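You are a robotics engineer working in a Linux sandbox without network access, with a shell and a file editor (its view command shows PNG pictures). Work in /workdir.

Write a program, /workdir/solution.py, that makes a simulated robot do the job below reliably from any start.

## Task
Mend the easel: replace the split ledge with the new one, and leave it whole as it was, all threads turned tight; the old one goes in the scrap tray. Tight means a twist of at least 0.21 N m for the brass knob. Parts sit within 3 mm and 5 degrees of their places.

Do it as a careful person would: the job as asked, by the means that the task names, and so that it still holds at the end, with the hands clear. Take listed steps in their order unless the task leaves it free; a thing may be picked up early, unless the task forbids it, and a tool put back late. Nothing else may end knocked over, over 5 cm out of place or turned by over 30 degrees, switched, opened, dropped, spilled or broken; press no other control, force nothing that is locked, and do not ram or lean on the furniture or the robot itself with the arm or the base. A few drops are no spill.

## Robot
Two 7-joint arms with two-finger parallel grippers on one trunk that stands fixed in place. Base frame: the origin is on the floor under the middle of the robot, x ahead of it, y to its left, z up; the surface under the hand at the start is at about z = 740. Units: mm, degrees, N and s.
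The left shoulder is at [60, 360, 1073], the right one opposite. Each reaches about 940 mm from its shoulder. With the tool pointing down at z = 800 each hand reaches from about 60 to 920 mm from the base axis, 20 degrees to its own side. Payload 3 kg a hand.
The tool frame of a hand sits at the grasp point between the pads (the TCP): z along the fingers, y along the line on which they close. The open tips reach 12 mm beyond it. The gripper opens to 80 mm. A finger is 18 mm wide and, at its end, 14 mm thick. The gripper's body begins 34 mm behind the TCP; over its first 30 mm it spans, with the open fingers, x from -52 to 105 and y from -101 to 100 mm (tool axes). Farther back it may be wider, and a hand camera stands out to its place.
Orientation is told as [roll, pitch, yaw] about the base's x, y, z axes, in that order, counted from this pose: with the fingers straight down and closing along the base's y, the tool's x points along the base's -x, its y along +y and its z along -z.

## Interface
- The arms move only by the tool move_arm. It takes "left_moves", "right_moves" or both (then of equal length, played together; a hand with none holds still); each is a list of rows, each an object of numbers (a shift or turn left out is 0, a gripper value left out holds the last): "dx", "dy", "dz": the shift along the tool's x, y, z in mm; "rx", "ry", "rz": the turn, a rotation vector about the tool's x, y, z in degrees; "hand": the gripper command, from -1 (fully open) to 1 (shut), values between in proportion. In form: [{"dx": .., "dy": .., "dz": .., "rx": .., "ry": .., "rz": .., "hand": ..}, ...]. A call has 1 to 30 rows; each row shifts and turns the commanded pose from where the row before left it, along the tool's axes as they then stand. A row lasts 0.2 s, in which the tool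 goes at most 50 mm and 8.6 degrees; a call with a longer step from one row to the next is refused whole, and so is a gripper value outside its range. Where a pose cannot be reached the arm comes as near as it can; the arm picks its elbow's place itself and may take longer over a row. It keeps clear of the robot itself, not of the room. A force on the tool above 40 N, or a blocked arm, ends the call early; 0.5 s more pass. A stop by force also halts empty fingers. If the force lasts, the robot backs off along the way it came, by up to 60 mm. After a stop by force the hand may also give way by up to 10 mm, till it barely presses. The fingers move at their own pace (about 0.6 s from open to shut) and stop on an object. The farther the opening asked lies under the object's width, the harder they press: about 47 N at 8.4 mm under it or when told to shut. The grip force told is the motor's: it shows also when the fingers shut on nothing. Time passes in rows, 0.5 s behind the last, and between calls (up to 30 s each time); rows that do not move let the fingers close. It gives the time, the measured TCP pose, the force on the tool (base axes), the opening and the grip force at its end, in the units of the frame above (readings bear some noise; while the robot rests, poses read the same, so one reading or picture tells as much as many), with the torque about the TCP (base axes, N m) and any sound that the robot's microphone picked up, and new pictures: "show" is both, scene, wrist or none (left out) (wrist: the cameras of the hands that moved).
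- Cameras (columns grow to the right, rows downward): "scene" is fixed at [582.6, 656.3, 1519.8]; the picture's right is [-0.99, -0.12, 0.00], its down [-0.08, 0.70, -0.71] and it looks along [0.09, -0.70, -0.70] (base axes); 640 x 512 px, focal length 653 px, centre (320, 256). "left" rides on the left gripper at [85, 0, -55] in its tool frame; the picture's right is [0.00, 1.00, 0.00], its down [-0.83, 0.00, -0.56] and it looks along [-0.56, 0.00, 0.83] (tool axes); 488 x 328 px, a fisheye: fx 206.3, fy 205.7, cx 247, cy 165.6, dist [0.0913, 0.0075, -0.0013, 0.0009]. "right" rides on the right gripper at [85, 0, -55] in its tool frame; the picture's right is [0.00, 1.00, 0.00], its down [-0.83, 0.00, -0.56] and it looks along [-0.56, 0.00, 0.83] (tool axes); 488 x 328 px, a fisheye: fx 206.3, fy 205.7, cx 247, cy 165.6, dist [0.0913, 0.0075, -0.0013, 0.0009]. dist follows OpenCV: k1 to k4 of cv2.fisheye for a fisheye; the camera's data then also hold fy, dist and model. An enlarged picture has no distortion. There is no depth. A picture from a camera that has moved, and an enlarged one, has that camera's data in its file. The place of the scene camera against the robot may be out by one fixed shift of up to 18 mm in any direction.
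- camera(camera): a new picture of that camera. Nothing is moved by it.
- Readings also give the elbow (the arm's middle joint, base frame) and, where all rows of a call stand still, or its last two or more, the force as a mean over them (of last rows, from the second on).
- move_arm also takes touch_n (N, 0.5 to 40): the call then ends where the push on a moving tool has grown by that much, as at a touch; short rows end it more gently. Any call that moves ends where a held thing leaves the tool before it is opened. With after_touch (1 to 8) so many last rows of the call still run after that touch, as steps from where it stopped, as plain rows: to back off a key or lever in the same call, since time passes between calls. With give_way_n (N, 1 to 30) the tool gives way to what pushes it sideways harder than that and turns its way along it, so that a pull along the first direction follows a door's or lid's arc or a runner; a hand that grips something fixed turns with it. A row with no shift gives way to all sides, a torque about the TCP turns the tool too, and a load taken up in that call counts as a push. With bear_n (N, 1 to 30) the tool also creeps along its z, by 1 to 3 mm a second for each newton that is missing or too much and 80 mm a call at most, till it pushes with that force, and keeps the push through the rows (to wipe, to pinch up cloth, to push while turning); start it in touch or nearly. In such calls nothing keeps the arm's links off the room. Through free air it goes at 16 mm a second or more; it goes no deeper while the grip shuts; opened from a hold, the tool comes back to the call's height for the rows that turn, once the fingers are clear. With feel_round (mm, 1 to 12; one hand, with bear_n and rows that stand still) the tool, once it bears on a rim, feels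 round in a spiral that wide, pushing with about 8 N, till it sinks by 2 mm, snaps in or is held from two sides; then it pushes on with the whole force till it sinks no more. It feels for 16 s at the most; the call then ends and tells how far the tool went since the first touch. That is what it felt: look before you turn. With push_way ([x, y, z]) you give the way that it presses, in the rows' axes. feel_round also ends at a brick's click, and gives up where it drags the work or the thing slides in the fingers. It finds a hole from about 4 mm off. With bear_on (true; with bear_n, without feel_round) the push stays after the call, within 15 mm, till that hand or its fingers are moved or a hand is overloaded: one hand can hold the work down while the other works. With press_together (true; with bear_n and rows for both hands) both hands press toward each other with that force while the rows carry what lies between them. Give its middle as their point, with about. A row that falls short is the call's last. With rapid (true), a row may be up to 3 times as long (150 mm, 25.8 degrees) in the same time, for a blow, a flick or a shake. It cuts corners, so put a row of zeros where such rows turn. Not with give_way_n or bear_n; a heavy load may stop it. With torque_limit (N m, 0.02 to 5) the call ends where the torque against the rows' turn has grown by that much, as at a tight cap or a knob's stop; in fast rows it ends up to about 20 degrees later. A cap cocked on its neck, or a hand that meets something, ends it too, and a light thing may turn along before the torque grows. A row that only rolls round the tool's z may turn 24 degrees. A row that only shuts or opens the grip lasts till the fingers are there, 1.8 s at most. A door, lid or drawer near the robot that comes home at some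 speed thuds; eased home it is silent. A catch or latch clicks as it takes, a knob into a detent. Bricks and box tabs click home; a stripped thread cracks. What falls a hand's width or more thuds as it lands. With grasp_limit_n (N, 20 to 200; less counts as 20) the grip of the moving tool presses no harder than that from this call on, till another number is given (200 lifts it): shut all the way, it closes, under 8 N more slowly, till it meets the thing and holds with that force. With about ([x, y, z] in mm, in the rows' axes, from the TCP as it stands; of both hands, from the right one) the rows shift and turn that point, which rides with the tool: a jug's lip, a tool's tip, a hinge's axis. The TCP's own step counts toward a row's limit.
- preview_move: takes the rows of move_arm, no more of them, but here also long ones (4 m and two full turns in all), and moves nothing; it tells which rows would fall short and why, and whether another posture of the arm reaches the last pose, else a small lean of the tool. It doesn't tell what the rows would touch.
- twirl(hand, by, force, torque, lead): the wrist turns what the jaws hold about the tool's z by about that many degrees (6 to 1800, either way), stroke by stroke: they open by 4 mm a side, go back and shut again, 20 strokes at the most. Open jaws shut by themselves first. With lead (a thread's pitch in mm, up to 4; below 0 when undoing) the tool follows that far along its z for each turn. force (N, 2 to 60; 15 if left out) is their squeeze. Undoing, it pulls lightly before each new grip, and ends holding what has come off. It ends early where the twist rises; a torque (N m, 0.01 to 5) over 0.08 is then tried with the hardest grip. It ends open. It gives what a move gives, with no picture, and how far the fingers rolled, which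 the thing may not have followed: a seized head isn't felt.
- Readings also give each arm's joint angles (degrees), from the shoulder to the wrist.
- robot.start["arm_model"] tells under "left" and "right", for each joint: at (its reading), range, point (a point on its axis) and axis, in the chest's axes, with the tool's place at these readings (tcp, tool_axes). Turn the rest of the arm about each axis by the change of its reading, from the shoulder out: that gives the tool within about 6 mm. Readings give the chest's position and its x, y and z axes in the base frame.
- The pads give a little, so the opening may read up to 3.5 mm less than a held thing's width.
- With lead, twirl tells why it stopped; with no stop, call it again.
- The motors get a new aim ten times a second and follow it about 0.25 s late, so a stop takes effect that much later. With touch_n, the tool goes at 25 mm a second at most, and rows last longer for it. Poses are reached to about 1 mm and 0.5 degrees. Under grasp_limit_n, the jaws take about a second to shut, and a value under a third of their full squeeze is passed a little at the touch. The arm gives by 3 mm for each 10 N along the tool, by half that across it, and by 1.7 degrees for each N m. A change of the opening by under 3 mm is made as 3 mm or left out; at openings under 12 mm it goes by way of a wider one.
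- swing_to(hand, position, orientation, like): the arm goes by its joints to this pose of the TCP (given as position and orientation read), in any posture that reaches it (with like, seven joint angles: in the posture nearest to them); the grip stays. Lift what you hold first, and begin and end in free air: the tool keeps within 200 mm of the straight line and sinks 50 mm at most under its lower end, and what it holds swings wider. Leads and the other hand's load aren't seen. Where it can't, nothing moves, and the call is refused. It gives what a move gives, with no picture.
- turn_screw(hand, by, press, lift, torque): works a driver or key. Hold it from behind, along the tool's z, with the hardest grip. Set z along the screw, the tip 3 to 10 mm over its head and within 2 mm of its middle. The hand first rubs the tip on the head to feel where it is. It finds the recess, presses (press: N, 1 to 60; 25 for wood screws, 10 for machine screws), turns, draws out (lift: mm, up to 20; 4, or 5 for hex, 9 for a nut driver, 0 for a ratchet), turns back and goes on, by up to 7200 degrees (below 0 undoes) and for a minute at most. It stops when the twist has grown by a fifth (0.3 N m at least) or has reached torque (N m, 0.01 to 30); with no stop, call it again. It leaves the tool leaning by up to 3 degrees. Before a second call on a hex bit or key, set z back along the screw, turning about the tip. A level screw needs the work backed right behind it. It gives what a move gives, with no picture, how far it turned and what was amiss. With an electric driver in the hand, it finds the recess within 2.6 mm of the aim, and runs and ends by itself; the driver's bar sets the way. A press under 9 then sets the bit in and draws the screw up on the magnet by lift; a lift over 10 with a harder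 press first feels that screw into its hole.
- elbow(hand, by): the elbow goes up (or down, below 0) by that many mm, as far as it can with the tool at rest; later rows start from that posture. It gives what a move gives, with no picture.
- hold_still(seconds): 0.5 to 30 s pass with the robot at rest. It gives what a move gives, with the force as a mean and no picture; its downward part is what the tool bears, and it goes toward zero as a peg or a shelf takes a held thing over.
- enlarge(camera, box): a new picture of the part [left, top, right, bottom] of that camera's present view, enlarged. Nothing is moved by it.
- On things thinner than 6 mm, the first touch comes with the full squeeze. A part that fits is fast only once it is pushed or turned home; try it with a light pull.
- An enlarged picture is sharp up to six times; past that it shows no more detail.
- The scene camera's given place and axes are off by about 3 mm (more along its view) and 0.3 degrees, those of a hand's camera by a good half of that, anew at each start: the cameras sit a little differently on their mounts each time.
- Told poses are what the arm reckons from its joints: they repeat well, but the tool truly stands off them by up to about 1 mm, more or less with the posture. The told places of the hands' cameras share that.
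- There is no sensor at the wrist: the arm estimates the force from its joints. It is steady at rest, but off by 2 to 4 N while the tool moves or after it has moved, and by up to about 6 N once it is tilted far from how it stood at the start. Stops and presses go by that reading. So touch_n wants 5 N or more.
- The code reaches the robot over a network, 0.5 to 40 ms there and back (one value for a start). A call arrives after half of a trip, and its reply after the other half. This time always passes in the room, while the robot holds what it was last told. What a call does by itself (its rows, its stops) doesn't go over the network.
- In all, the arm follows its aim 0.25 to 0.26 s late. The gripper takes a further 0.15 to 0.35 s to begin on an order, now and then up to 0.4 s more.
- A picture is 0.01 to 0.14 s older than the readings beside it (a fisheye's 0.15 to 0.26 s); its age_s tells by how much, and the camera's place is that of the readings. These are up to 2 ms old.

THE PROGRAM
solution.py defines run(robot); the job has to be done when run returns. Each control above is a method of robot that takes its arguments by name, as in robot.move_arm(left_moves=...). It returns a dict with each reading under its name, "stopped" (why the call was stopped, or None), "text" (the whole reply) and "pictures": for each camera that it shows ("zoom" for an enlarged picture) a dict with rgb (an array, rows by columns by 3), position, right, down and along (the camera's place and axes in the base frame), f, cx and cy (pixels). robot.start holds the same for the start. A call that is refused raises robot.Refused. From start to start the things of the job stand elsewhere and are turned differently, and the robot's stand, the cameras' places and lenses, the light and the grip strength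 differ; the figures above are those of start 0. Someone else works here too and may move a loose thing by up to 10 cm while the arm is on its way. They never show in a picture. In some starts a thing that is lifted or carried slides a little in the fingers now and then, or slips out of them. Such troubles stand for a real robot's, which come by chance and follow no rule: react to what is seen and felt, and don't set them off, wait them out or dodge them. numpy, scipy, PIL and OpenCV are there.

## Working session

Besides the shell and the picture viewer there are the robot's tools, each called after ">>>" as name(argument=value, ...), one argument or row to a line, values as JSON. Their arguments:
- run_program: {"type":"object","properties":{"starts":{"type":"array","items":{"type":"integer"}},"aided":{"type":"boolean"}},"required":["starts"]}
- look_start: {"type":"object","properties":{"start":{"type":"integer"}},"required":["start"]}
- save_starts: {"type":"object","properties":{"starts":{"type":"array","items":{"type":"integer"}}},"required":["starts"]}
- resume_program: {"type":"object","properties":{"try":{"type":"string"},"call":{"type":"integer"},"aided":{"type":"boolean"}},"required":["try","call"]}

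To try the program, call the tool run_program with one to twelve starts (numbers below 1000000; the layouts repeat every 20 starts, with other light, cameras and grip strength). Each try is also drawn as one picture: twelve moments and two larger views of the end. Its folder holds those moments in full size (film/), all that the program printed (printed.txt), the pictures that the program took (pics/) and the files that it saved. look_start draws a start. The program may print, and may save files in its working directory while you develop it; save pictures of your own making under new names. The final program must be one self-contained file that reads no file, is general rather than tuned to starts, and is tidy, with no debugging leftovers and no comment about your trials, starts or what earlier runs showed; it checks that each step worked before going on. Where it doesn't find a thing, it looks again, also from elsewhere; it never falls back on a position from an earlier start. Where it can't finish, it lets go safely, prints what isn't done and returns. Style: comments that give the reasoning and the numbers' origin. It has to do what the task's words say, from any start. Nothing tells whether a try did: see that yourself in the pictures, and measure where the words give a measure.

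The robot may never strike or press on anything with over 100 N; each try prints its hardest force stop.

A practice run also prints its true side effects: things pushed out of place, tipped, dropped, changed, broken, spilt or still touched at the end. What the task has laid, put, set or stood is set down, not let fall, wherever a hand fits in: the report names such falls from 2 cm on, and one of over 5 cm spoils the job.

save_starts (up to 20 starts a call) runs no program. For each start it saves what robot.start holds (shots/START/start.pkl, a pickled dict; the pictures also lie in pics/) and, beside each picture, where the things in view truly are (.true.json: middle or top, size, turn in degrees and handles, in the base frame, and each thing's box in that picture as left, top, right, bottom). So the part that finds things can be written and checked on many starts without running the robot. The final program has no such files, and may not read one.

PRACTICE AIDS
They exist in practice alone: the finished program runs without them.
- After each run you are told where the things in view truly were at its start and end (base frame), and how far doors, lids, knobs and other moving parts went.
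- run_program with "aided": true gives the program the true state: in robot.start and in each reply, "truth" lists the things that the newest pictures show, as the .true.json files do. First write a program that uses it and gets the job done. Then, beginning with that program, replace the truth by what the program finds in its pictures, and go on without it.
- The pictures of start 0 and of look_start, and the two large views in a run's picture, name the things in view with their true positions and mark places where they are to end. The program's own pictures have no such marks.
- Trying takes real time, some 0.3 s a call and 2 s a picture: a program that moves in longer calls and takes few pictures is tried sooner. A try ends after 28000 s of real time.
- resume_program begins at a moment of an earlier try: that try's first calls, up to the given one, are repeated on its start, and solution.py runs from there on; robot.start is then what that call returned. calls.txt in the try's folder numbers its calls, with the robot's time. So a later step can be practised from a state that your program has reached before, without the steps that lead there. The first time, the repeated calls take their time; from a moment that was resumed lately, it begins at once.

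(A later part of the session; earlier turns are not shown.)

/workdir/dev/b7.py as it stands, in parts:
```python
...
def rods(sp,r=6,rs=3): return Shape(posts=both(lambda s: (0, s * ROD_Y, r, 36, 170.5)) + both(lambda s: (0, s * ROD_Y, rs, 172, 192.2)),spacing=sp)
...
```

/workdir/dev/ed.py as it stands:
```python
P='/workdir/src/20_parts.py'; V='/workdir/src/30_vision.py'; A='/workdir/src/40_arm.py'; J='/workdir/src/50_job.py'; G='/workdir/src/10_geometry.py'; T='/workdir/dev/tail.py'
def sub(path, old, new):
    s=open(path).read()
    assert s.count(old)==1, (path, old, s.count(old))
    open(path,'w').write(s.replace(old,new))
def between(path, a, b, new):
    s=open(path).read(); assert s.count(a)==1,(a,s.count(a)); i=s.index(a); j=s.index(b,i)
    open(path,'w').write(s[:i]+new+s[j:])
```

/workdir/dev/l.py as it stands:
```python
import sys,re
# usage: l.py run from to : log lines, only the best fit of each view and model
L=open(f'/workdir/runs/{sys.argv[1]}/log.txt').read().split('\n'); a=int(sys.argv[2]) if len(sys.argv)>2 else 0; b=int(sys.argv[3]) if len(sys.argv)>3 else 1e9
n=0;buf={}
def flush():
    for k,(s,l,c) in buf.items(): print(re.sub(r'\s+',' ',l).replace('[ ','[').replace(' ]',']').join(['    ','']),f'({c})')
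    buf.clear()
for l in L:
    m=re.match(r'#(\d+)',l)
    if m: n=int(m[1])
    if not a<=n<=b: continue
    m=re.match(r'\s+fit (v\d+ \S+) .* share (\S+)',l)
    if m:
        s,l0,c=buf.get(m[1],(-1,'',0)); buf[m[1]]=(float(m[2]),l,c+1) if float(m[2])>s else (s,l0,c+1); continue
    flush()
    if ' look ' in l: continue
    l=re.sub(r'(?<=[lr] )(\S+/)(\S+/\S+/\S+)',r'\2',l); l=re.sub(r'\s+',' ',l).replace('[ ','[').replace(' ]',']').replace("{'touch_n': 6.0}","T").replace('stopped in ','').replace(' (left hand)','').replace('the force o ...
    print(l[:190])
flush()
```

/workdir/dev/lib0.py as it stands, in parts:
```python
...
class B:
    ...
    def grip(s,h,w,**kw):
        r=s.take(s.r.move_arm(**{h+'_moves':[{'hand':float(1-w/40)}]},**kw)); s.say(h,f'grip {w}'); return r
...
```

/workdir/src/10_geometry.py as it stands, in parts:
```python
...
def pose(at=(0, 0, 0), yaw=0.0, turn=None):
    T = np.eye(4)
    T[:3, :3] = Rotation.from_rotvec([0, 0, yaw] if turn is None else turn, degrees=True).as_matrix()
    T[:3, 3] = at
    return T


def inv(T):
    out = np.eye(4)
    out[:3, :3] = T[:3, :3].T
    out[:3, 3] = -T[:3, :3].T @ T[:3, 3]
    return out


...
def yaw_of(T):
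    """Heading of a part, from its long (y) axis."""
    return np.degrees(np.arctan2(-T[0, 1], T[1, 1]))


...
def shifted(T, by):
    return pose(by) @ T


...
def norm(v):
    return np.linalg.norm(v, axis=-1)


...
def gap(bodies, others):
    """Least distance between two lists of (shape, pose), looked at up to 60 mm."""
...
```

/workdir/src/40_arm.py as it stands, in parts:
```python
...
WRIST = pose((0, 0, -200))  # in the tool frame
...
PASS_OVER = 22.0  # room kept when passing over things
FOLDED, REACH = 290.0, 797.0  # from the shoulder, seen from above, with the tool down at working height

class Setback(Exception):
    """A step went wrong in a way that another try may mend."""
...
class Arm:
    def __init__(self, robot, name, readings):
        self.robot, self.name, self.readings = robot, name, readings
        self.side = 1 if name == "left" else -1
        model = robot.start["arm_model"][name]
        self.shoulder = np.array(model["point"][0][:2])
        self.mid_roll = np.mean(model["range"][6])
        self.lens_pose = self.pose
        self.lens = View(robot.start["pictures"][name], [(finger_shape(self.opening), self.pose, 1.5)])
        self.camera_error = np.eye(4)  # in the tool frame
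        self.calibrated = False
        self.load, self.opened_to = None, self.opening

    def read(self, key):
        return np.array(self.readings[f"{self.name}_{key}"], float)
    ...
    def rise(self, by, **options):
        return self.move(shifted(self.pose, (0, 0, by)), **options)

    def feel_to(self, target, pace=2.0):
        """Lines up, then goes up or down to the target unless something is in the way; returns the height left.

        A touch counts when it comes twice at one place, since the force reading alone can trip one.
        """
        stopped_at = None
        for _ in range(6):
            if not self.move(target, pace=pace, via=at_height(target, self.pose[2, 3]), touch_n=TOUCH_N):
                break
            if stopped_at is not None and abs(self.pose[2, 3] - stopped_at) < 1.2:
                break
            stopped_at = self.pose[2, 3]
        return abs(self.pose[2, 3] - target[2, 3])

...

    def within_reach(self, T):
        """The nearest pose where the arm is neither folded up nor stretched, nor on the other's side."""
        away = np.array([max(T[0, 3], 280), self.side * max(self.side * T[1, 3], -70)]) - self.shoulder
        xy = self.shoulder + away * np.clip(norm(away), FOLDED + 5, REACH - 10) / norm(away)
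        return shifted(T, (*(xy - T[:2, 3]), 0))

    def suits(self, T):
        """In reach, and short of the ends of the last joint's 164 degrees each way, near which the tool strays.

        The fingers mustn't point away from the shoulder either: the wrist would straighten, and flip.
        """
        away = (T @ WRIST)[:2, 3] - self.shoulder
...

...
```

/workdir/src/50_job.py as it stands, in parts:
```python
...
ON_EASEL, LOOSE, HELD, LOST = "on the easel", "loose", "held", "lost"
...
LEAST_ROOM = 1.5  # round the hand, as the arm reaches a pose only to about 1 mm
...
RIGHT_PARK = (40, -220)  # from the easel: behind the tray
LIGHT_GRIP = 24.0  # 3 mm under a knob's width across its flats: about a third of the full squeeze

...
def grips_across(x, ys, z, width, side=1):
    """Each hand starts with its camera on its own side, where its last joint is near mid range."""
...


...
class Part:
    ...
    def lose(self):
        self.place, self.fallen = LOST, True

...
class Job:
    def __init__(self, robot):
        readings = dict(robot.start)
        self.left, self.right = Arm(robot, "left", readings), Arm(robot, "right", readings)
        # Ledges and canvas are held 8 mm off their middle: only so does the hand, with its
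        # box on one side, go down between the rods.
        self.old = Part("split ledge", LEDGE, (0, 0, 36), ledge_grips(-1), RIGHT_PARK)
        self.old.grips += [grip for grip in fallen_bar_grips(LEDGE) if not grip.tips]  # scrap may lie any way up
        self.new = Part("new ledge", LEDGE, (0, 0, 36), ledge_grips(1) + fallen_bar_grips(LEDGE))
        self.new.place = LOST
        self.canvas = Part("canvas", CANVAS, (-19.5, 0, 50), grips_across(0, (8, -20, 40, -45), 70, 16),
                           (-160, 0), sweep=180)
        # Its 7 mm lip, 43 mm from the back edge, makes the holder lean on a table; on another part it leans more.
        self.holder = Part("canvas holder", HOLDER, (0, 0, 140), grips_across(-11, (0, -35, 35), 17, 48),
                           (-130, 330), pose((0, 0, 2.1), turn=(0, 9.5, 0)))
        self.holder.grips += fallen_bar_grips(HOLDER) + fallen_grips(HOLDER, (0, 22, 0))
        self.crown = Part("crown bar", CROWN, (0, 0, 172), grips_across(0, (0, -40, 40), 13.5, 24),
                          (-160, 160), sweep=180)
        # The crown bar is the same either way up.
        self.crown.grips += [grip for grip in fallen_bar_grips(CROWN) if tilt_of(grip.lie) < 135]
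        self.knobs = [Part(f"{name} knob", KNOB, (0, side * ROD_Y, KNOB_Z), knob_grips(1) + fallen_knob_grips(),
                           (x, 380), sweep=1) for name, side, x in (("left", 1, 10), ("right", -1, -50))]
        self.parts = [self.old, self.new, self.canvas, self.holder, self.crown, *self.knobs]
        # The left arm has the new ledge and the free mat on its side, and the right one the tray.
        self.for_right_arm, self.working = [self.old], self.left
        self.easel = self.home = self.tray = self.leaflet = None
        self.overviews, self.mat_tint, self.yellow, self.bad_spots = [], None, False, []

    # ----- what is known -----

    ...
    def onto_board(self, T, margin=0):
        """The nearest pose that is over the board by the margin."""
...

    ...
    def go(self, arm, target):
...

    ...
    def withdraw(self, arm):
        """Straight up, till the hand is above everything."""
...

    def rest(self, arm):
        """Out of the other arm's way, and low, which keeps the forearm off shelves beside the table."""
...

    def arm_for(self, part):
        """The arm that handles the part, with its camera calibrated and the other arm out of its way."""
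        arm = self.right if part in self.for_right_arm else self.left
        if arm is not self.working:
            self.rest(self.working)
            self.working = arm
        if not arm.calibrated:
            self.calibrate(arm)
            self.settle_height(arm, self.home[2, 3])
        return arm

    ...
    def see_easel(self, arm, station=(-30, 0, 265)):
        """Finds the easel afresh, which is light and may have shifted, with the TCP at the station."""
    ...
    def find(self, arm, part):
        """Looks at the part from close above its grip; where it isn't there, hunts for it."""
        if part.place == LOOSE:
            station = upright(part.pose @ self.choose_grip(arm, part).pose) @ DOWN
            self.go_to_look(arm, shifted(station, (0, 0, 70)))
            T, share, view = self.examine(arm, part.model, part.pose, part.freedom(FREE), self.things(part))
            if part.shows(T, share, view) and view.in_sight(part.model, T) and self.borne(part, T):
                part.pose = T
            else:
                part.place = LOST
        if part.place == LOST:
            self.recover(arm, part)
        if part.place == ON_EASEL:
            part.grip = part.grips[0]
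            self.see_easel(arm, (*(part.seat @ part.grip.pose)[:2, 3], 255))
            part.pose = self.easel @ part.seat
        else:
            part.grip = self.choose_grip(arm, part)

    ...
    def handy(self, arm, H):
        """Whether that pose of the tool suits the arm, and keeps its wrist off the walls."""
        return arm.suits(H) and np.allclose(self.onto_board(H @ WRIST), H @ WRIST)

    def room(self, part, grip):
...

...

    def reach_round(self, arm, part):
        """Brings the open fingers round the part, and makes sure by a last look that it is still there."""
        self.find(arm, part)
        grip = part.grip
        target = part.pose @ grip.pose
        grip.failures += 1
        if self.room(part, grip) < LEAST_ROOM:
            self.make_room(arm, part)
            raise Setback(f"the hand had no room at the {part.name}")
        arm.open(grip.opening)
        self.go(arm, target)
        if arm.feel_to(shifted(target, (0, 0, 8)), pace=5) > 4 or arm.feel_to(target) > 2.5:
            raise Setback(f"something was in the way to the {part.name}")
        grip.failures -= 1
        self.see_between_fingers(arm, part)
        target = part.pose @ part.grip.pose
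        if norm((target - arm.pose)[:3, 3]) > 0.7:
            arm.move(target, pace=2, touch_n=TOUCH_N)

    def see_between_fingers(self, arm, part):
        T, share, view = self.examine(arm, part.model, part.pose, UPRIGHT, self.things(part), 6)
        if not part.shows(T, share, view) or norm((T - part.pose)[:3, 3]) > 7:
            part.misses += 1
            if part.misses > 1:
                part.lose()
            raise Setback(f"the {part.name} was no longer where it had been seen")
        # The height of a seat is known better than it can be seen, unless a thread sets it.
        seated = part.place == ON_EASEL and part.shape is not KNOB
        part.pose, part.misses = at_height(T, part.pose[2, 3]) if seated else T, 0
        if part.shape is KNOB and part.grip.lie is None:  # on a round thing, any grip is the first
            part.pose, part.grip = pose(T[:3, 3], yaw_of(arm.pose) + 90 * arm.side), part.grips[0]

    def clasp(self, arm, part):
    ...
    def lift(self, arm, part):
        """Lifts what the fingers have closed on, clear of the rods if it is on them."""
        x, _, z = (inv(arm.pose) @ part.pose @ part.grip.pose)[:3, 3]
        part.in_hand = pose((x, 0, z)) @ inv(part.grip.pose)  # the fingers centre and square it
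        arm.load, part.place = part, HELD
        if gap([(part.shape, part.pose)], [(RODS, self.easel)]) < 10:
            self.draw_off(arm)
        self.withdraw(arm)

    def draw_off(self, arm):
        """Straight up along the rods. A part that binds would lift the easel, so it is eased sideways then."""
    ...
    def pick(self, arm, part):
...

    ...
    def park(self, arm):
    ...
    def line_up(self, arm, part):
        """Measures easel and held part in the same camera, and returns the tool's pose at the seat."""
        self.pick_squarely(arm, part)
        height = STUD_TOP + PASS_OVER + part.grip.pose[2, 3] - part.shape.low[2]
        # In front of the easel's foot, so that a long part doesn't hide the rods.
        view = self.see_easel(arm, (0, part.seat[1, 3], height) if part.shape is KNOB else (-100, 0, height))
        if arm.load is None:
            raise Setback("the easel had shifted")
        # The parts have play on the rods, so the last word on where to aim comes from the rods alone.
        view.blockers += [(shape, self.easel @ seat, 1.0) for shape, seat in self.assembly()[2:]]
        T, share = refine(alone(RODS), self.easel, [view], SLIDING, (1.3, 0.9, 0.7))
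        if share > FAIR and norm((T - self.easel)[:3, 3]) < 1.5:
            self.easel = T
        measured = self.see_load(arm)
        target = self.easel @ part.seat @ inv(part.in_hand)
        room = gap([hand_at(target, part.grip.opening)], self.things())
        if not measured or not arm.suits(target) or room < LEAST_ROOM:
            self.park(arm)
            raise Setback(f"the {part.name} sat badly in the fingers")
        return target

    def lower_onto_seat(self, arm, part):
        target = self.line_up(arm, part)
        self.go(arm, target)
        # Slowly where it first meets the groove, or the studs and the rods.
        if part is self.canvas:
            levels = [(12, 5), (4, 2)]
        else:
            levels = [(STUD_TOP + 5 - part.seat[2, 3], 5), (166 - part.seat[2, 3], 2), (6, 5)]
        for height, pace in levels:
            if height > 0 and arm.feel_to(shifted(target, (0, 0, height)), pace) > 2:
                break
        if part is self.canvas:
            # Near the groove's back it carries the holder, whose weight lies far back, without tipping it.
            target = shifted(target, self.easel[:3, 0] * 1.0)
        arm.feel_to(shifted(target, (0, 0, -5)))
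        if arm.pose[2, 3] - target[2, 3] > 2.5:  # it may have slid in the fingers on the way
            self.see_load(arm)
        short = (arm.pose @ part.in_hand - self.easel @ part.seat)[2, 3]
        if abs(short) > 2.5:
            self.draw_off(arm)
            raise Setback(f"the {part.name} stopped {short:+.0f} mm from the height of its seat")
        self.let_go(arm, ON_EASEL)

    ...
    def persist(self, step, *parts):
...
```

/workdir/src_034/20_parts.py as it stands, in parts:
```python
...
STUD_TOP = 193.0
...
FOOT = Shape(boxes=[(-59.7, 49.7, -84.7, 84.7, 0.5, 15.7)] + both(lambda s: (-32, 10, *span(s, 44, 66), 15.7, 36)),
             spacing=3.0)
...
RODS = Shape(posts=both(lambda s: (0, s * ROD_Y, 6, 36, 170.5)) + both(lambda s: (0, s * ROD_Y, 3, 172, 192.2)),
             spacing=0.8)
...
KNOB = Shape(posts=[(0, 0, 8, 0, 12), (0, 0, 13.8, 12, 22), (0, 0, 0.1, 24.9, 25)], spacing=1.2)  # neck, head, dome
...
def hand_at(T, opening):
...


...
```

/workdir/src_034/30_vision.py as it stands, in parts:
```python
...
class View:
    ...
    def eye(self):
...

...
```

```bash
cd /workdir && cat dev/tail.py; cat dev/build.sh; cat dev/x_rand.py; cat dev/x_tumble.py
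```

```text
# ===== development logging =====
import time as _time, sys as _sys, pickle as _pickle, traceback as _tb
np.set_printoptions(precision=2, suppress=True, linewidth=200)
_log = open('log.txt', 'w'); _S = dict(n=0, t=0, pic=0, fits=[], truth=None)
def _L(*a): print(*a, file=_log, flush=True)
def _show(T): return f"{T[:3,3]} {turn_of(T)}"
def _who(): return '/'.join(f.name for f in _tb.extract_stack()[:-2] if f.name not in ('run','do','persist','_run0','<module>','<listcomp>','<genexpr>','play','call','_call','_wrapped','_look') and 'solution' in f.filename)
_call0 = Arm.call
def _call(self, control, **kw):
    _S['n'] += 1
    stop = _call0(self, control, **kw)
    _S['text'] = self.readings['text']
    r = self.readings
    if 'tighten' in _who(): _S.setdefault('tz', []).append(float(self.read('wrist_torque')[2]))
    if control == 'enlarge':
        _L(f"#{_S['n']} look {self.name} {kw['box']} {_who()}")
    else:
        o = {k: v for k, v in kw.items() if not k.endswith('_moves') and k != 'hand'}
        ex = [l for l in r['text'].split('\n') if not l.startswith(('left','right','chest','time','stop','hardest'))]
        _L(f"#{_S['n']} {r['time']:.0f}s {self.name[0]} {_who()} {o or ''} {self.read('position')} {self.read('orientation')} F{self.read('ft_force')} Tz {self.read('wrist_torque')[2]} w{self.read('gripper_width')} g{self.read('grip_force')} q7 {self.read('joint angles')[6]:.0f}" + (f" el{self.read('elbow')}" if self.side < 0 else ''), ('STOP ' + stop[:110]) if stop else '', ex or '')
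    return stop
Arm.call = _call
_look0 = Arm.look
def _look(self, *a, **k):
    v = _look0(self, *a, **k); v.n = _S['n']; cv2.imwrite(f'v{v.n:04d}.png', v.rgb[..., ::-1]); return v
Arm.look = _look
_names = {id(v): k for k, v in list(globals().items()) if isinstance(v, Shape)}
def _name(model): return 'EASEL' if len(model) > 1 else _names.get(id(model[0][0]), '?')
_refine0 = refine
def refine(model, T, views, freedom, *a):
    out = _refine0(model, T, views, freedom, *a)
    for v in views[::-1]:
        if not hasattr(v, 'n'): v.n = _S['n']; cv2.imwrite(f'v{v.n:04d}.png', v.rgb[..., ::-1])
    _S['fits'].append(dict(n=v.n, model=[(_names.get(id(s)), o) for s, o in model], T0=T, T=out[0], share=out[1], frame=v.frame, focal=v.focal, centre=v.centre,
                           blockers=[(_names.get(id(s)) or s.boxes, B, m) for s, B, m in v.blockers], freedom=freedom))
    _L(f"      fit v{v.n} {_name(model)} {_show(out[0])} share {out[1]:.2f} moved {(out[0]-T)[:3,3]}")
    return out
_end0 = end_share
def end_share(model, T, view):
    s = _end0(model, T, view); _L(f"      ends v{view.n} {_name(model)} {s:.2f}"); return s
_confirm0 = Job.confirm
def _confirm(self, arm, part, guess):
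    T, s = _confirm0(self, arm, part, guess)
    _L(f"   confirm {part.name} guess {_show(inv(self.easel) @ guess)} -> {_show(inv(self.easel) @ T)} share {s:.2f} borne {self.borne(part, T)}")
    _S.setdefault('conf', []).append(round(float(s), 2))
    return T, s
Job.confirm = _confirm
def _wrap(name):
    f = getattr(Job, name)
    def _wrapped(self, *a, **k):
        _L('==', name, *[getattr(x, 'name', '') for x in a])
        if name == 'tighten': _S['tz'] = []
        try:
            _S['ret'] = None; _S['ret'] = ret = f(self, *a, **k); return ret
        except Exception as e: _L('!!', name, repr(e)); 'fell short' in repr(e) and _L([l for l in _S['text'].split(chr(10)) if 'reach' in l or 'angles' in l]); raise
        finally:
            if name in ('calibrate', 'settle_height'): _L('   camera', _show(a[0].camera_error), 'easel', _show(self.easel))
            if name == 'find_tray' and self.tray is not None: _L('   tray', _show(self.tray))
            if name == 'see_load' and a[0].load: _L('   in hand', _show(a[0].load.in_hand @ a[0].load.grip.pose))
            if name == 'tighten':
                tz = np.array(_S['tz']); tw = tz[8:-1] - tz[:6].mean(); _L('   twist', tw)
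                _S.setdefault('tws', []).append(f"{tw[-8:].mean():.2f}({len(tw)})")
            if name == 'check_seat': _L('   off', _S['ret']); _S.setdefault('offs', []).append(round(float(_S['ret'] or -1), 1))
            if name == 'recover':
                p = a[1]; L = inv(self.easel) @ p.pose
                c = _S.pop('conf', [])
                print('rec', p.name, len(c), max(c or [0]), p.place[:3], apply(L, p.shape.middle).round().astype(int).tolist(), L[2, :3].round(1).tolist(), '#%d' % _S['n'])
            if name == 'screw_on': print('twist', *_S.pop('tws', []))
    setattr(Job, name, _wrapped)
for _n in ('survey', 'calibrate', 'settle_height', 'take_off', 'scrap', 'put_on', 'screw_on', 'tighten', 'see_load', 'park', 'check_seat', 'find_leaflet', 'find_tray', 'recover'): _wrap(_n)
_run0 = run
def run(robot):
    t0 = _time.time()
    try: _run0(robot)
    finally:
        _pickle.dump(_S['fits'], open('fits.pkl', 'wb')); print('real', round(_time.time() - t0), 'cpu', round(_time.process_time()), 'calls', _S['n'], 'offs', _S.get('offs'))
#!/bin/bash
cd /workdir
if [ "$1" = final ]; then cat src/*.py > solution.py; else cat src/*.py dev/tail.py $2 > solution.py; fi
python3 -m py_compile solution.py && wc -l solution.py


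# test harness: opens the fingers at a random moment of some carries
_R = dict(rng=None, left={}, phase='off', job=None, P=0.5)
_LEN = {'left knob': 620, 'right knob': 680, 'crown bar': 480, 'canvas holder': 640, 'canvas': 480, 'split ledge': 700, 'new ledge': 600}
_play0 = Arm.play
def _play(self, rows, **o):
    part = self.load
    if part and 'about' not in o:
        key = part.name, _R['phase']
        if key not in _R['left']:
            _R['left'][key] = _R['rng'].uniform(0, _LEN[part.name]) if _R['rng'].random() < _R['P'] else 1e9
        for k, row in enumerate(rows[:26]):
            _R['left'][key] -= norm([row.get(a, 0) for a in ('dx', 'dy', 'dz')])
            if _R['left'][key] < 0:
                _R['left'][key] = 1e9
                cut = [dict(r) for r in rows[:k + 4]]; cut[k]['hand'] = 1 - (self.opening + 4) / 40
                self.call('move_arm', **{f'{self.name}_moves': cut}, **o)
                self.call('move_arm', **{f'{self.name}_moves': [{'hand': 1}]})
                print('DROP', *key, (inv(_R['job'].easel) @ self.pose)[:3, 3].round(), '#', _S['n']); _L('DROP', *key)
                _play0(self, [{}])
                raise Setback('caught it again')
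    return _play0(self, rows, **o)
Arm.play = _play
_seen = {}
_call1 = Arm.call
def _call2(self, control, **kw):
    stop = _call1(self, control, **kw)
    if control == 'enlarge':
        t = self.readings.get('truth') or []
        t = t.get('things', t) if isinstance(t, dict) else t
        for name in {o['name'] for o in t}: _seen[name] = [o for o in t if o['name'] == name]
    return stop
Arm.call = _call2
_recover1 = Job.recover
def _recover(self, arm, part):
    _seen.clear()
    try: _recover1(self, arm, part)
    finally:
        name = {'canvas': 'little canvas', 'left knob': 'brass knob', 'right knob': 'brass knob'}.get(part.name, part.name)
        c = [(apply(inv(self.easel), o['centre']).round().astype(int).tolist(), o['tilt']) for o in _seen.get(name, [])]
        m = apply(inv(self.easel) @ part.pose, part.shape.middle)
        if part.place == LOST or not any(norm(m - a) < 5 and abs(t - tilt_of(part.pose)) < 8 for a, t in c): print('   TRUTH', c)
Job.recover = _recover
def _do(self):
    _R['job'] = self
    self.persist(self.survey)
    gone = set()
    steps = [(self.take_off, p, []) for p in (*self.knobs, self.crown, self.holder, self.canvas)] + [(self.scrap, self.old, [])]
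    steps += [(self.put_on, self.new, []), (self.put_on, self.canvas, [self.new]), (self.put_on, self.holder, [self.new, self.canvas]), (self.put_on, self.crown, [])]
    steps += [(self.screw_on, k, [self.crown]) for k in self.knobs]
    for i, (step, part, needs) in enumerate(steps):
        _R['phase'] = 'off' if i < 6 else 'on'
        if gone & {part, *needs}: continue
        try: self.persist(step, part)
        except (Setback, GiveUp) as e:
            print('FAILED', part.name, e, '#', _S['n']); self.stand_down(); gone.add(part)
            if part.place == ON_EASEL or gap([(part.shape, self.beneath(part))], [(FOOT, self.easel)]) < 5: break
    self.rest(self.working)
Job.do = _do
_run1 = run
def run(robot):
    _R['rng'] = np.random.default_rng(int(abs(robot.start['left_position'][0] * 10)) + int(robot.start['pictures']['left']['rgb'].sum()) % 1000)
    _run1(robot)


# test harness: opens the fingers at a random moment of some carries
_R = dict(rng=None, left={}, phase='off', job=None, P=0.0)
_LEN = {'left knob': 620, 'right knob': 680, 'crown bar': 480, 'canvas holder': 640, 'canvas': 480, 'split ledge': 700, 'new ledge': 600}
_play0 = Arm.play
def _play(self, rows, **o):
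    part = self.load
    if part and 'about' not in o:
        key = part.name, _R['phase']
        if key not in _R['left']:
            _R['left'][key] = _R['rng'].uniform(0, _LEN[part.name]) if _R['rng'].random() < _R['P'] else 1e9
        for k, row in enumerate(rows[:26]):
            _R['left'][key] -= norm([row.get(a, 0) for a in ('dx', 'dy', 'dz')])
            if _R['left'][key] < 0:
                _R['left'][key] = 1e9
                cut = [dict(r) for r in rows[:k + 4]]; cut[k]['hand'] = 1 - (self.opening + 4) / 40
                self.call('move_arm', **{f'{self.name}_moves': cut}, **o)
                self.call('move_arm', **{f'{self.name}_moves': [{'hand': 1}]})
                print('DROP', *key, (inv(_R['job'].easel) @ self.pose)[:3, 3].round(), '#', _S['n']); _L('DROP', *key)
                _play0(self, [{}])
                raise Setback('caught it again')
    return _play0(self, rows, **o)
Arm.play = _play
_seen = {}
_call1 = Arm.call
def _call2(self, control, **kw):
    stop = _call1(self, control, **kw)
    if control == 'enlarge':
        t = self.readings.get('truth') or []
        t = t.get('things', t) if isinstance(t, dict) else t
        for name in {o['name'] for o in t}: _seen[name] = [o for o in t if o['name'] == name]
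    return stop
Arm.call = _call2
_recover1 = Job.recover
def _recover(self, arm, part):
    _seen.clear()
    try: _recover1(self, arm, part)
    finally:
        name = {'canvas': 'little canvas', 'left knob': 'brass knob', 'right knob': 'brass knob'}.get(part.name, part.name)
        c = [(apply(inv(self.easel), o['centre']).round().astype(int).tolist(), o['tilt']) for o in _seen.get(name, [])]
        m = apply(inv(self.easel) @ part.pose, part.shape.middle)
        if part.place == LOST or not any(norm(m - a) < 5 and abs(t - tilt_of(part.pose)) < 8 for a, t in c): print('   TRUTH', c)
Job.recover = _recover
def _tumble(self, part):
    arm = self.arm_for(part); rng = _R['rng']
    self.persist(self.pick, arm, part)
    spot = next(self.free_spots(arm, part))
    xy = (-90, 300) if arm.side > 0 else (-10, -240)
    if part.shape is KNOB: xy = (-60, 290)
    H = self.home @ pose((*xy, 140), -90 * arm.side) @ DOWN
    self.go(arm, H)
    roll = rng.uniform(55, 80)
    arm.move(pose(H[:3, 3], turn=(0, roll, 0)) @ shifted(H, -H[:3, 3]))
    arm.call('move_arm', **{f'{arm.name}_moves': [{'hand': -1}, {}, {}]})
    part.pose = arm.pose @ part.in_hand; arm.load, part.place, part.fallen = None, LOST, True
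    arm.rise(40); arm.move(shifted(H, (0, 0, 40)))
    print('TUMBLE', part.name, round(roll), '#', _S['n'])
def _do(self):
    _R['job'] = self
    self.persist(self.survey)
    gone = set()
    def _off(part):
        self.take_off(part)
    def _again(part):
        if part.place != LOST and not part.fallen: _tumble(self, part)
        (self.scrap if part is self.old else self.take_off)(part)
    steps = [(self.take_off, p, []) for p in (*self.knobs, self.crown, self.holder, self.canvas)] + [(self.scrap, self.old, [])]
    steps += [(self.put_on, self.new, []), (self.put_on, self.canvas, [self.new]), (self.put_on, self.holder, [self.new, self.canvas]), (self.put_on, self.crown, [])]
    steps += [(self.screw_on, k, [self.crown]) for k in self.knobs]
    pick = [self.parts[k] for k in _R['rng'].choice([0, 1, 3, 4, 5, 6], 3, replace=False)]
    for p in pick:
        k = 0 if p is self.new else [q for _, q, _ in steps].index(p) + (p is not self.old)
        steps[k:k + (p is self.old)] = [(_again, p, [])]
    for i, (step, part, needs) in enumerate(steps):
        if gone & {part, *needs}: continue
        try: self.persist(step, part)
        except (Setback, GiveUp) as e:
            print('FAILED', part.name, e, '#', _S['n']); self.stand_down(); gone.add(part)
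            if part.place == ON_EASEL or gap([(part.shape, self.beneath(part))], [(FOOT, self.easel)]) < 5: break
    self.rest(self.working)
Job.do = _do
_run1 = run
def run(robot):
    _R['rng'] = np.random.default_rng(int(abs(robot.start['left_position'][0] * 10)) + int(robot.start['pictures']['left']['rgb'].sum()) % 1000)
    _run1(robot)
```

```bash
cd /workdir && for r in 036_start119 036_start14 036_start24; do echo "=== $r"; python3 dev/l.py $r 0 2000 | grep -B14 "sat badly" | grep -v "^#.*set_down\|^#.*feel_to" | cut -c1-170 | head -0; python3 dev/l.py $r 0 2000 > /tmp/l.txt; n=$(grep -n "sat badly" /tmp/l.txt | head -1 | cut -d: -f1); head -$n /tmp/l.txt | tail -42 | grep "==\|in hand\|LEDGE\|clasp\|!!" | cut -c1-170; done
```

```text
=== 036_start119
     fit v379 LEDGE [580.62 228.57 749.51] [-0.63 0.79 59.32] share 0.61 moved [-0.08 -0.83 0.01] (15)
 ends v379 LEDGE 0.59
 ends v381 LEDGE 0.66
     fit v379 LEDGE [580.68 228.92 750.04] [-0.62 0.76 59.33] share 0.64 moved [0.06 0.34 0.52] (2)
     fit v381 LEDGE [580.47 228.38 750.37] [-0.62 0.76 59.33] share 0.63 moved [-0.15 -0.2 0.84] (1)
 ends v379 LEDGE 0.22
     fit v379 LEDGE [556.39 227.67 758.73] [90.96 51.7 -91.75] share 0.44 moved [0.02 -0.01 -0.02] (1)
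 ends v379 LEDGE 0.02
     fit v386 LEDGE [580.97 227.91 749.45] [-0.62 0.76 59.22] share 0.64 moved [0.34 -0.66 -0.07] (5)
 ends v386 LEDGE 0.74
#387 713s l pick/clasp/set_fingers [563.7 215.8 776.5] [-0.5 -0.4 -31.] F[-0.1 -0.2 1.3] Tz 0.2 w29.3 g42.6 q7 -10 
== see_load left
     fit v393 LEDGE [543.98 30.36 958.41] [3.53 -0.04 1.8] share 0.58 moved [0.07 1.98 0.16] (28)
 ends v393 LEDGE 0.77
 in hand [-0.16 0.13 4.19] [0. 3.33 0.]
== park left
== see_load left
     fit v398 LEDGE [642.2 306.1 799.93] [-0.13 0.3 0.38] share 0.68 moved [0.18 -0.39 -0.3] (1)
 ends v398 LEDGE 0.81
 ends v398 LEDGE 0.81
 in hand [-0.51 0.31 4.52] [-0. 3.27 0.]
!! put_on Setback('the new ledge sat badly in the fingers')
=== 036_start14
     fit v383 LEDGE [472.92 234.43 750.72] [1.04 0.32 -89.42] share 0.83 moved [0.28 -1.15 0.36] (3)
 ends v383 LEDGE 0.79
     fit v388 LEDGE [472.69 234.66 749.89] [1.04 0.32 -89.58] share 0.69 moved [-2.12 -0.44 -1.93] (3)
 ends v388 LEDGE 0.79
#390 664s l pick/clasp/set_fingers [480.5 254.8 776.9] [-0.8 0.5 -179.6] F[2.7 2.4 1.1] Tz 0.25 w29.3 g35.5 q7 -133 
== see_load left
     fit v397 LEDGE [444.24 25.06 961.95] [1.37 -0.19 0.7] share 0.70 moved [1.53 -0.6 1.34] (28)
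 ends v397 LEDGE 0.86
 in hand [-1.55 1.53 3.14] [-0. 1.37 0.]
== park left
== see_load left
     fit v402 LEDGE [463.22 234.59 800.48] [-0.15 -0.1 0.2] share 0.87 moved [-0.6 -0.15 0.25] (1)
 ends v402 LEDGE 0.89
 ends v402 LEDGE 0.89
 in hand [-1.65 0.93 2.92] [-0. 1.25 0.]
!! put_on Setback('the new ledge sat badly in the fingers')
=== 036_start24
     fit v382 LEDGE [700.04 217.59 749.68] [-1.04 -0.11 173.33] share 0.67 moved [-0. -0. 0.01] (1)
 ends v382 LEDGE 0.57
 ends v384 LEDGE 0.58
     fit v382 LEDGE [700.18 217.7 750.19] [-1.04 -0.11 173.33] share 0.70 moved [0.14 0.11 0.51] (2)
     fit v384 LEDGE [699.91 217.59 749.87] [-1.04 -0.11 173.33] share 0.66 moved [-0.13 0. 0.19] (1)
 ends v382 LEDGE 0.47
 ends v384 LEDGE 0.04
     fit v382 LEDGE [701.82 217.79 749.88] [4.65 0.35 170.57] share 0.23 moved [-0.76 0.02 0.25] (1)
 ends v382 LEDGE 0.32
     fit v389 LEDGE [700.22 217.87 749.55] [-1.04 -0.11 173.47] share 0.71 moved [0.18 0.27 -0.13] (3)
 ends v389 LEDGE 0.78
#390 707s l pick/clasp/set_fingers [718.9 207.1 776.8] [-0.5 -0.3 83.5] F[0.6 0.3 -0.4] Tz 0.39 w29.1 g36.4 q7 90 
== see_load left
     fit v396 LEDGE [649.77 -18.32 963.73] [-0.44 0. -0.7] share 0.43 moved [0.97 -1.69 -4.62] (28)
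 ends v396 LEDGE 0.60
 in hand [-2.23 0.79 0.15] [0. 0.64 -0.]
== park left
== see_load left
     fit v401 LEDGE [793.84 254.61 793.51] [3.19 0.29 -0.21] share 0.62 moved [0.16 3.94 -2.52] (28)
 ends v401 LEDGE 0.80
 in hand [-2.64 0.95 6.01] [0. 3.99 0.]
!! put_on Setback('the new ledge sat badly in the fingers')
```

```bash
cd /workdir && cat src/*.py > dev/cur.py && cd dev && cat > t13.py <<'EOF'
from cur import *
E=np.eye(4)
things=[(FOOT,E),(RODS,E)]
for y in (4,6,8,10,12):
  g=grips_across(-20,(y,),27,30,1)[0]
  out=[]
  for dx,tip in [(0,0),(-2.23,0.64),(-1.55,1.37),(-0.16,3.33),(2.23,-0.64),(1.55,-1.37),(0,-3.3),(-3,0),(3,0)]:
    in_hand=pose((dx,0,3),turn=(0,tip,0))@inv(g.pose)
    target=pose((0,0,36))@inv(in_hand)
    out.append(round(gap([hand_at(target,g.opening)],things),1))
  print(y,out)
EOF
python3 t13.py
```

```text
4 [np.float64(1.1), np.float64(3.9), np.float64(3.5), np.float64(0.7), np.float64(0.0), np.float64(0.0), np.float64(0.0), np.float64(4.0), np.float64(0.0)]
6 [np.float64(3.1), np.float64(2.5), np.float64(1.7), np.float64(0.0), np.float64(0.0), np.float64(0.0), np.float64(0.0), np.float64(3.2), np.float64(0.1)]
8 [np.float64(4.1), np.float64(0.7), np.float64(0.0), np.float64(0.0), np.float64(1.8), np.float64(1.3), np.float64(0.0), np.float64(1.3), np.float64(2.1)]
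10 [np.float64(2.3), np.float64(0.0), np.float64(0.0), np.float64(0.0), np.float64(3.8), np.float64(3.3), np.float64(1.9), np.float64(0.0), np.float64(4.0)]
12 [np.float64(0.4), np.float64(0.0), np.float64(0.0), np.float64(0.0), np.float64(3.8), np.float64(4.6), np.float64(3.8), np.float64(0.0), np.float64(3.2)]
```

```bash
cd /workdir && for r in 034_start108 034_start114 034_start117 034_start119 035_start114 036_start14; do echo "=== $r"; cut -c1-140 runs/$r/printed.txt | uniq | head -24; done
```

```text
=== 034_start108
rec new ledge 1 0.74 loo [31, 166, 11] [-0.0, -0.0, 1.0] #34
TUMBLE left knob 70 # 148
rec left knob 2 0.83 loo [-140, 287, 13] [0.0, 0.9, 0.5] #158
rec left knob 1 0.94 loo [-1, 392, 11] [0.0, 0.0, 1.0] #182
TUMBLE right knob 60 # 310
rec right knob 2 0.93 loo [-103, 291, 13] [0.0, 0.0, -1.0] #320
Trying again: the right knob slipped out of the fingers.
rec right knob 2 0.74 loo [-89, 334, 12] [0.0, 0.9, 0.5] #376
rec right knob 1 0.94 loo [-97, 381, 12] [0.0, 0.0, 1.0] #399
TUMBLE split ledge 73 # 504
rec split ledge 3 0.75 loo [44, -222, 11] [0.0, -0.0, -1.0] #518
Trying again: the new ledge slipped out of the fingers.
rec new ledge 18 0.0 los [-24, 87, 226] [-0.0, 0.0, 1.0] #681
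   TRUTH [([134, 231, 8], 12)]
FAILED new ledge the new ledge wasn't found lying so that it can be taken # 681
real 2514 cpu 641 calls 684 offs None
=== 034_start114
rec new ledge 1 0.54 loo [123, 67, 12] [0.2, 0.0, 1.0] #34
TUMBLE left knob 69 # 147
rec left knob 2 0.93 loo [-144, 291, 11] [0.0, 0.0, 1.0] #157
Trying again: the left knob slipped out of the fingers.
rec left knob 1 0.87 loo [20, 367, 13] [0.0, 0.0, -1.0] #173
rec left knob 1 0.79 loo [23, 388, 12] [0.0, 0.9, 0.5] #211
rec left knob 1 0.92 loo [10, 380, 12] [0.0, -0.0, 1.0] #249
TUMBLE crown bar 57 # 407
rec crown bar 1 0.81 loo [-91, 301, 6] [0.0, 0.0, 1.0] #411
TUMBLE canvas holder 58 # 466
rec canvas holder 1 0.82 loo [-76, 297, 7] [-0.1, 0.0, 1.0] #470
Trying again: the canvas holder slipped out of the fingers.
rec canvas holder 1 0.81 loo [-148, 328, 9] [-0.2, 0.0, 1.0] #484
Trying again: the split ledge slipped out of the fingers.
rec split ledge 18 0.0 los [-11, 0, 116] [-0.0, 0.0, 1.0] #670
   TRUTH [([-12, 1, 46], 0)]
FAILED split ledge the split ledge wasn't found lying so that it can be taken # 670
real 2426 cpu 602 calls 671 offs None
=== 034_start117
rec new ledge 1 0.62 loo [-10, 205, 11] [-0.0, 0.0, 1.0] #33
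TUMBLE new ledge 61 # 48
rec new ledge 1 0.71 loo [-106, 295, 12] [0.0, 0.0, 1.0] #52
TUMBLE right knob 65 # 297
rec right knob 2 0.86 loo [-174, 357, 12] [0.0, 0.0, -1.0] #307
Trying again: the right knob slipped out of the fingers.
rec right knob 1 0.9 loo [-36, 342, 12] [0.0, 0.0, -1.0] #337
rec right knob 1 0.76 loo [-72, 373, 12] [0.0, 0.9, 0.5] #375
Trying again: the right knob slipped out of the fingers.
rec right knob 1 0.93 loo [-44, 292, 12] [0.0, 0.0, 1.0] #422
TUMBLE split ledge 74 # 528
rec split ledge 2 0.83 loo [14, -236, 9] [0.0, 0.0, -1.0] #538
Trying again: the canvas slipped out of the fingers.
rec canvas 16 0.0 los [-47, 25, 260] [-0.0, 0.0, 1.0] #709
   TRUTH [([118, 88, 8], 90)]
FAILED canvas the canvas wasn't found lying so that it can be taken # 709
real 2024 cpu 269 calls 711 offs [0.2]
=== 034_start119
rec new ledge 3 0.54 loo [-42, 182, 11] [0.0, 0.0, 1.0] #48
TUMBLE right knob 59 # 285
rec right knob 2 0.85 loo [-94, 290, 13] [0.0, 0.0, -1.0] #295
Trying again: the right knob slipped out of the fingers.
rec right knob 14 0.73 loo [-47, 326, 13] [0.0, 1.0, 0.0] #424
rec right knob 1 0.95 loo [-86, 379, 13] [0.0, 0.0, 1.0] #465
TUMBLE canvas holder 71 # 535
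rec canvas holder 1 0.8 loo [-89, 299, 13] [-0.1, -0.1, 1.0] #539
Trying again: the right arm stopped: stopped in row 1 (right hand): the force on the tool passed its limit at 40 N (the readings are from af
Trying again: the right arm stopped: stopped in row 9 (right hand): the held thing left the tool; the commanded pose is now the measured one
Trying again: the split ledge was no longer where it had been seen.
FAILED split ledge the split ledge was no longer where it had been seen # 888
real 2586 cpu 416 calls 892 offs None
=== 035_start114
rec new ledge 1 0.55 loo [124, 67, 10] [0.2, 0.1, 1.0] #36
Trying again: the right knob slipped out of the fingers.
rec right knob 1 0.91 loo [-76, 381, 13] [0.0, 0.0, 1.0] #242
Trying again: the canvas holder stopped +7 mm from the height of its seat.
Trying again: the canvas holder slipped out of the fingers.
rec canvas holder 7 0.7 loo [-190, 0, 6] [-0.1, 0.0, 1.0] #514
Trying again: the canvas holder stopped +4 mm from the height of its seat.
twist -0.12(24) 0.10(24) 0.40(8) 0.25(8)
twist
Trying again: the right knob slipped out of the fingers.
rec right knob 2 0.73 loo [-99, 257, 14] [0.0, 1.0, 0.0] #810
twist
Trying again: the right knob slipped out of the fingers.
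rec right knob 2 0.71 loo [-42, 475, 3] [0.0, 0.9, 0.5] #851
rec right knob 1 0.93 loo [-32, 387, 12] [0.0, -0.0, 1.0] #891
twist 0.04(24) 0.21(24) 0.32(8)
The easel is mended, and the split ledge lies in the scrap tray.
real 2583 cpu 405 calls 1071 offs [0.2, 0.4, inf, 1.4, 0.9]
=== 036_start14
rec new ledge 1 0.67 loo [124, 66, 12] [0.2, 0.1, 1.0] #36
Trying again: the left knob slipped out of the fingers.
rec left knob 1 0.91 loo [11, 382, 12] [-0.0, -0.0, 1.0] #137
Trying again: the new ledge sat badly in the fingers.
Trying again: the crown bar slipped out of the fingers.
rec crown bar 1 0.85 loo [-151, 147, 5] [0.0, 0.0, 1.0] #510
twist -0.03(24) 0.18(24) 0.27(8) 0.37(8)
twist 0.10(24) 0.07(24) 0.31(8) 0.32(8)
The easel is mended, and the split ledge lies in the scrap tray.
real 1890 cpu 110 calls 955 offs [0.4, 1.0, 0.7, 0.3]
```

```bash
cd /workdir && cp -r src src_036 && cd dev && cat > e21.py <<'EOF'
from ed import *
# fence
sub(A, """        self.load, self.opened_to = None, self.opening
""", """        self.load, self.opened_to = None, self.opening
        self.fence = -self.side * OVER_MIDDLE  # the y beyond which it would meet the other arm at rest
""")
sub(A, """FOLDED, REACH = 290.0, 797.0""", """OVER_MIDDLE = 70.0  # how far a hand goes into the other's half: just past the far rod
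FOLDED, REACH = 290.0, 797.0""")
sub(A, """        away = np.array([max(T[0, 3], 280), self.side * max(self.side * T[1, 3], -70)]) - self.shoulder
""", """        away = np.array([max(T[0, 3], 280), self.fence if self.trespasses(T) else T[1, 3]]) - self.shoulder
""")
sub(A, """    def within_reach(self, T):
""", """    def trespasses(self, T):
        return self.side * (T[1, 3] - self.fence) < 0

    def within_reach(self, T):
""")
sub(A, """            if stopped_at is not None and abs(self.pose[2, 3] - stopped_at) < 1.2:
                break
            stopped_at = self.pose[2, 3]
""", """            if stopped_at is not None and norm(self.pose[:3, 3] - stopped_at) < 1.5:
                break
            stopped_at = self.pose[:3, 3]
""")
sub(J, """        self.easel = self.home
        self.right.rise(""", """        self.easel = self.home
        for each in self.left, self.right:
            each.fence += self.home[1, 3]
        self.right.rise(""")
sub(J, """        arm = self.right if part in self.for_right_arm else self.left
        if arm is not self.working:
""", """        return self.turn_to(self.right if part in self.for_right_arm else self.left)

    def turn_to(self, arm):
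        \"\"\"Gets the other arm out of this one's way, and calibrates its camera.\"\"\"
        if arm is not self.working:
""")
sub(J, """        \"\"\"The arm that handles the part, with its camera calibrated and the other arm out of its way.\"\"\"
""", "")
sub(J, """        grip.failures += 1
        if self.room(part, grip) < LEAST_ROOM:
""", """        if part.place == LOOSE and arm.trespasses(target):
            self.fetch(self.right if arm is self.left else self.left, part)
            raise Setback(f"the {part.name} lay on the other arm's side")
        grip.failures += 1
        if self.room(part, grip) < LEAST_ROOM:
""")
sub(J, """    def reach_round(self, arm, part):
""", """    def fetch(self, arm, part):
        \"\"\"Lays the part as near to its parking place as this arm gets, where the other can take it.\"\"\"
        self.pick(self.turn_to(arm), part)
        self.park(arm)

    def reach_round(self, arm, part):
""")
sub(J, """            part.pose, part.grip = pose(T[:3, 3], yaw_of(arm.pose) + 90 * arm.side), part.grips[0]
""", """            part.grip = part.grips[0]
            part.pose = pose(T[:3, 3], yaw_of(arm.pose) - yaw_of(part.grip.pose))
""")
# canvas: low way
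sub(J, """        arm.load, part.place = part, HELD
        if gap([(part.shape, part.pose)], [(RODS, self.easel)]) < 10:
            self.draw_off(arm)
        self.withdraw(arm)
""", """        in_groove = part is self.canvas and part.place == ON_EASEL
        arm.load, part.place = part, HELD
        if in_groove:
            self.slide_canvas(arm, arm.pose, OVER_LIP, IN_FRONT)
        elif gap([(part.shape, part.pose)], [(RODS, self.easel)]) < 10:
            self.draw_off(arm)
        self.withdraw(arm)

    def slide_canvas(self, arm, seated, *stations):
        \"\"\"Moves the tool through these shifts from its pose at the seat.

        The canvas keeps this low, since a long fall would leave it flat, where the fingers can't span it.
        \"\"\"
        for station in stations:
            target = shifted(seated, self.easel[:3, :3] @ station)
            arm.feel_to(target, pace=5)
            if norm((arm.pose - target)[:3, 3]) > 4:
                raise Setback("the canvas met something in front of the rods")
""")
sub(J, """LIGHT_GRIP = 24.0""", """OVER_LIP, IN_FRONT = (0, 0, 20), (-140, 0, 20)  # from the canvas's seat; the lip is 8 mm high, the hand 101 mm to a side
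LIGHT_GRIP = 24.0""")
sub(J, """        height = STUD_TOP + PASS_OVER + part.grip.pose[2, 3] - part.shape.low[2]
        # In front of the easel's foot, so that a long part doesn't hide the rods.
        view = self.see_easel(arm, (0, part.seat[1, 3], height) if part.shape is KNOB else (-100, 0, height))
""", """        if part is self.canvas:
            station = (part.seat @ part.grip.pose)[:3, 3] + IN_FRONT
        else:  # a bar stays in front of the easel's foot, so as not to hide the rods
            station = (0 if part.shape is KNOB else -100, part.seat[1, 3], STUD_TOP + PASS_OVER + part.grip.pose[2, 3])
        view = self.see_easel(arm, station)
""")
sub(J, """        self.go(arm, target)
        # Slowly where it first meets the groove, or the studs and the rods.
        if part is self.canvas:
            levels = [(12, 5), (4, 2)]
        else:
""", """        # Slowly where it first meets the groove, or the studs and the rods.
        if part is self.canvas:
            self.slide_canvas(arm, target, IN_FRONT, OVER_LIP)
            levels = [(12, 5), (4, 2)]
        else:
            self.go(arm, target)
""")
EOF
python3 e21.py && grep -n "station = (0 if" ../src/50_job.py && awk 'length>120' ../src/*.py
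```

```text
886:            station = (0 if part.shape is KNOB else -100, part.seat[1, 3], STUD_TOP + PASS_OVER + part.grip.pose[2, 3])
OVER_LIP, IN_FRONT = (0, 0, 20), (-140, 0, 20)  # from the canvas's seat; the lip is 8 mm high, the hand 101 mm to a side
```

```bash
cd /workdir/dev && cat > e22.py <<'EOF'
from ed import *
sub(A, """        self.fence = -self.side * OVER_MIDDLE  # the y beyond which it would meet the other arm at rest
""", """        self.midline = 0.0  # the y that parts the arms' halves of the board
""")
sub(A, """OVER_MIDDLE = 70.0  # how far a hand goes into the other's half: just past the far rod
""", """OVERLAP = 70.0  # into the other arm's half: past the far rod, and yet clear of that arm at rest
""")
sub(A, """        away = np.array([max(T[0, 3], 280), self.fence if self.trespasses(T) else T[1, 3]]) - self.shoulder
""", """        y = self.midline - self.side * OVERLAP if self.trespasses(T) else T[1, 3]
        away = np.array([max(T[0, 3], 280), y]) - self.shoulder
""")
sub(A, """        return self.side * (T[1, 3] - self.fence) < 0
""", """        return self.side * (self.midline - T[1, 3]) > OVERLAP
""")
sub(J, """        for each in self.left, self.right:
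            each.fence += self.home[1, 3]
""", """        self.left.midline = self.right.midline = self.home[1, 3]
""")
sub(J, """        if arm is not self.working:
            self.rest(self.working)
""", """        if arm is not self.working:
            if self.working.load:
                self.park(self.working)
            self.rest(self.working)
""")
sub(J, """        \"\"\"Whether that pose of the tool suits the arm, and keeps its wrist off the walls.\"\"\"
        return arm.suits(H) and np.allclose(self.onto_board(H @ WRIST), H @ WRIST)
""", """        \"\"\"Whether that pose of the tool suits the arm, and keeps it off the other arm and the walls.\"\"\"
        return arm.suits(H) and not arm.trespasses(H) and np.allclose(self.onto_board(H @ WRIST), H @ WRIST)
""")
sub(J, """OVER_LIP, IN_FRONT = (0, 0, 20), (-140, 0, 20)  # from the canvas's seat; the lip is 8 mm high, the hand 101 mm to a side
""", """OVER_LIP = (0, 0, 20)  # from the canvas's seat: 12 mm clear of the ledge's lip
IN_FRONT = (-140, 0, 20)  # and from there, till the hand's body, 101 mm to a side, is clear of the rods
""")
sub(J, """            station = (0 if part.shape is KNOB else -100, part.seat[1, 3], STUD_TOP + PASS_OVER + part.grip.pose[2, 3])
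""", """            height = STUD_TOP + PASS_OVER + part.grip.pose[2, 3] - part.shape.low[2]
            station = (0 if part.shape is KNOB else -100, part.seat[1, 3], height)
""")
EOF
python3 e22.py && awk 'length>120' ../src/*.py
cat > x_far.py <<'EOF'


# test harness: lays a part on the other arm's side of the board, and loses it
def _plant(self, part, arm, xy):
    owner = self.arm_for(part)
    keep = part.park
    part.park = (-110, 0)
    self.persist(self.pick, owner, part); self.persist(self.park, owner)
    part.park = xy
    self.persist(self.fetch, arm, part)
    part.park = keep
    part.pose = shifted(part.pose, (0, 40 * -arm.side, 100)); part.lose()
    print('PLANTED', part.name, '#', _S['n'])
_take0 = Job.take_off
def _take(self, part):
    _take0(self, part)
    if part in (self.knobs[0], self.crown) and not getattr(part, 'planted', False):
        part.planted = True
        _plant(self, part, self.right, (60, -140) if part is self.knobs[0] else (-220, -100))
        _take0(self, part)
Job.take_off = _take
EOF
cd .. && dev/build.sh dev
```

```text
1802 solution.py
```

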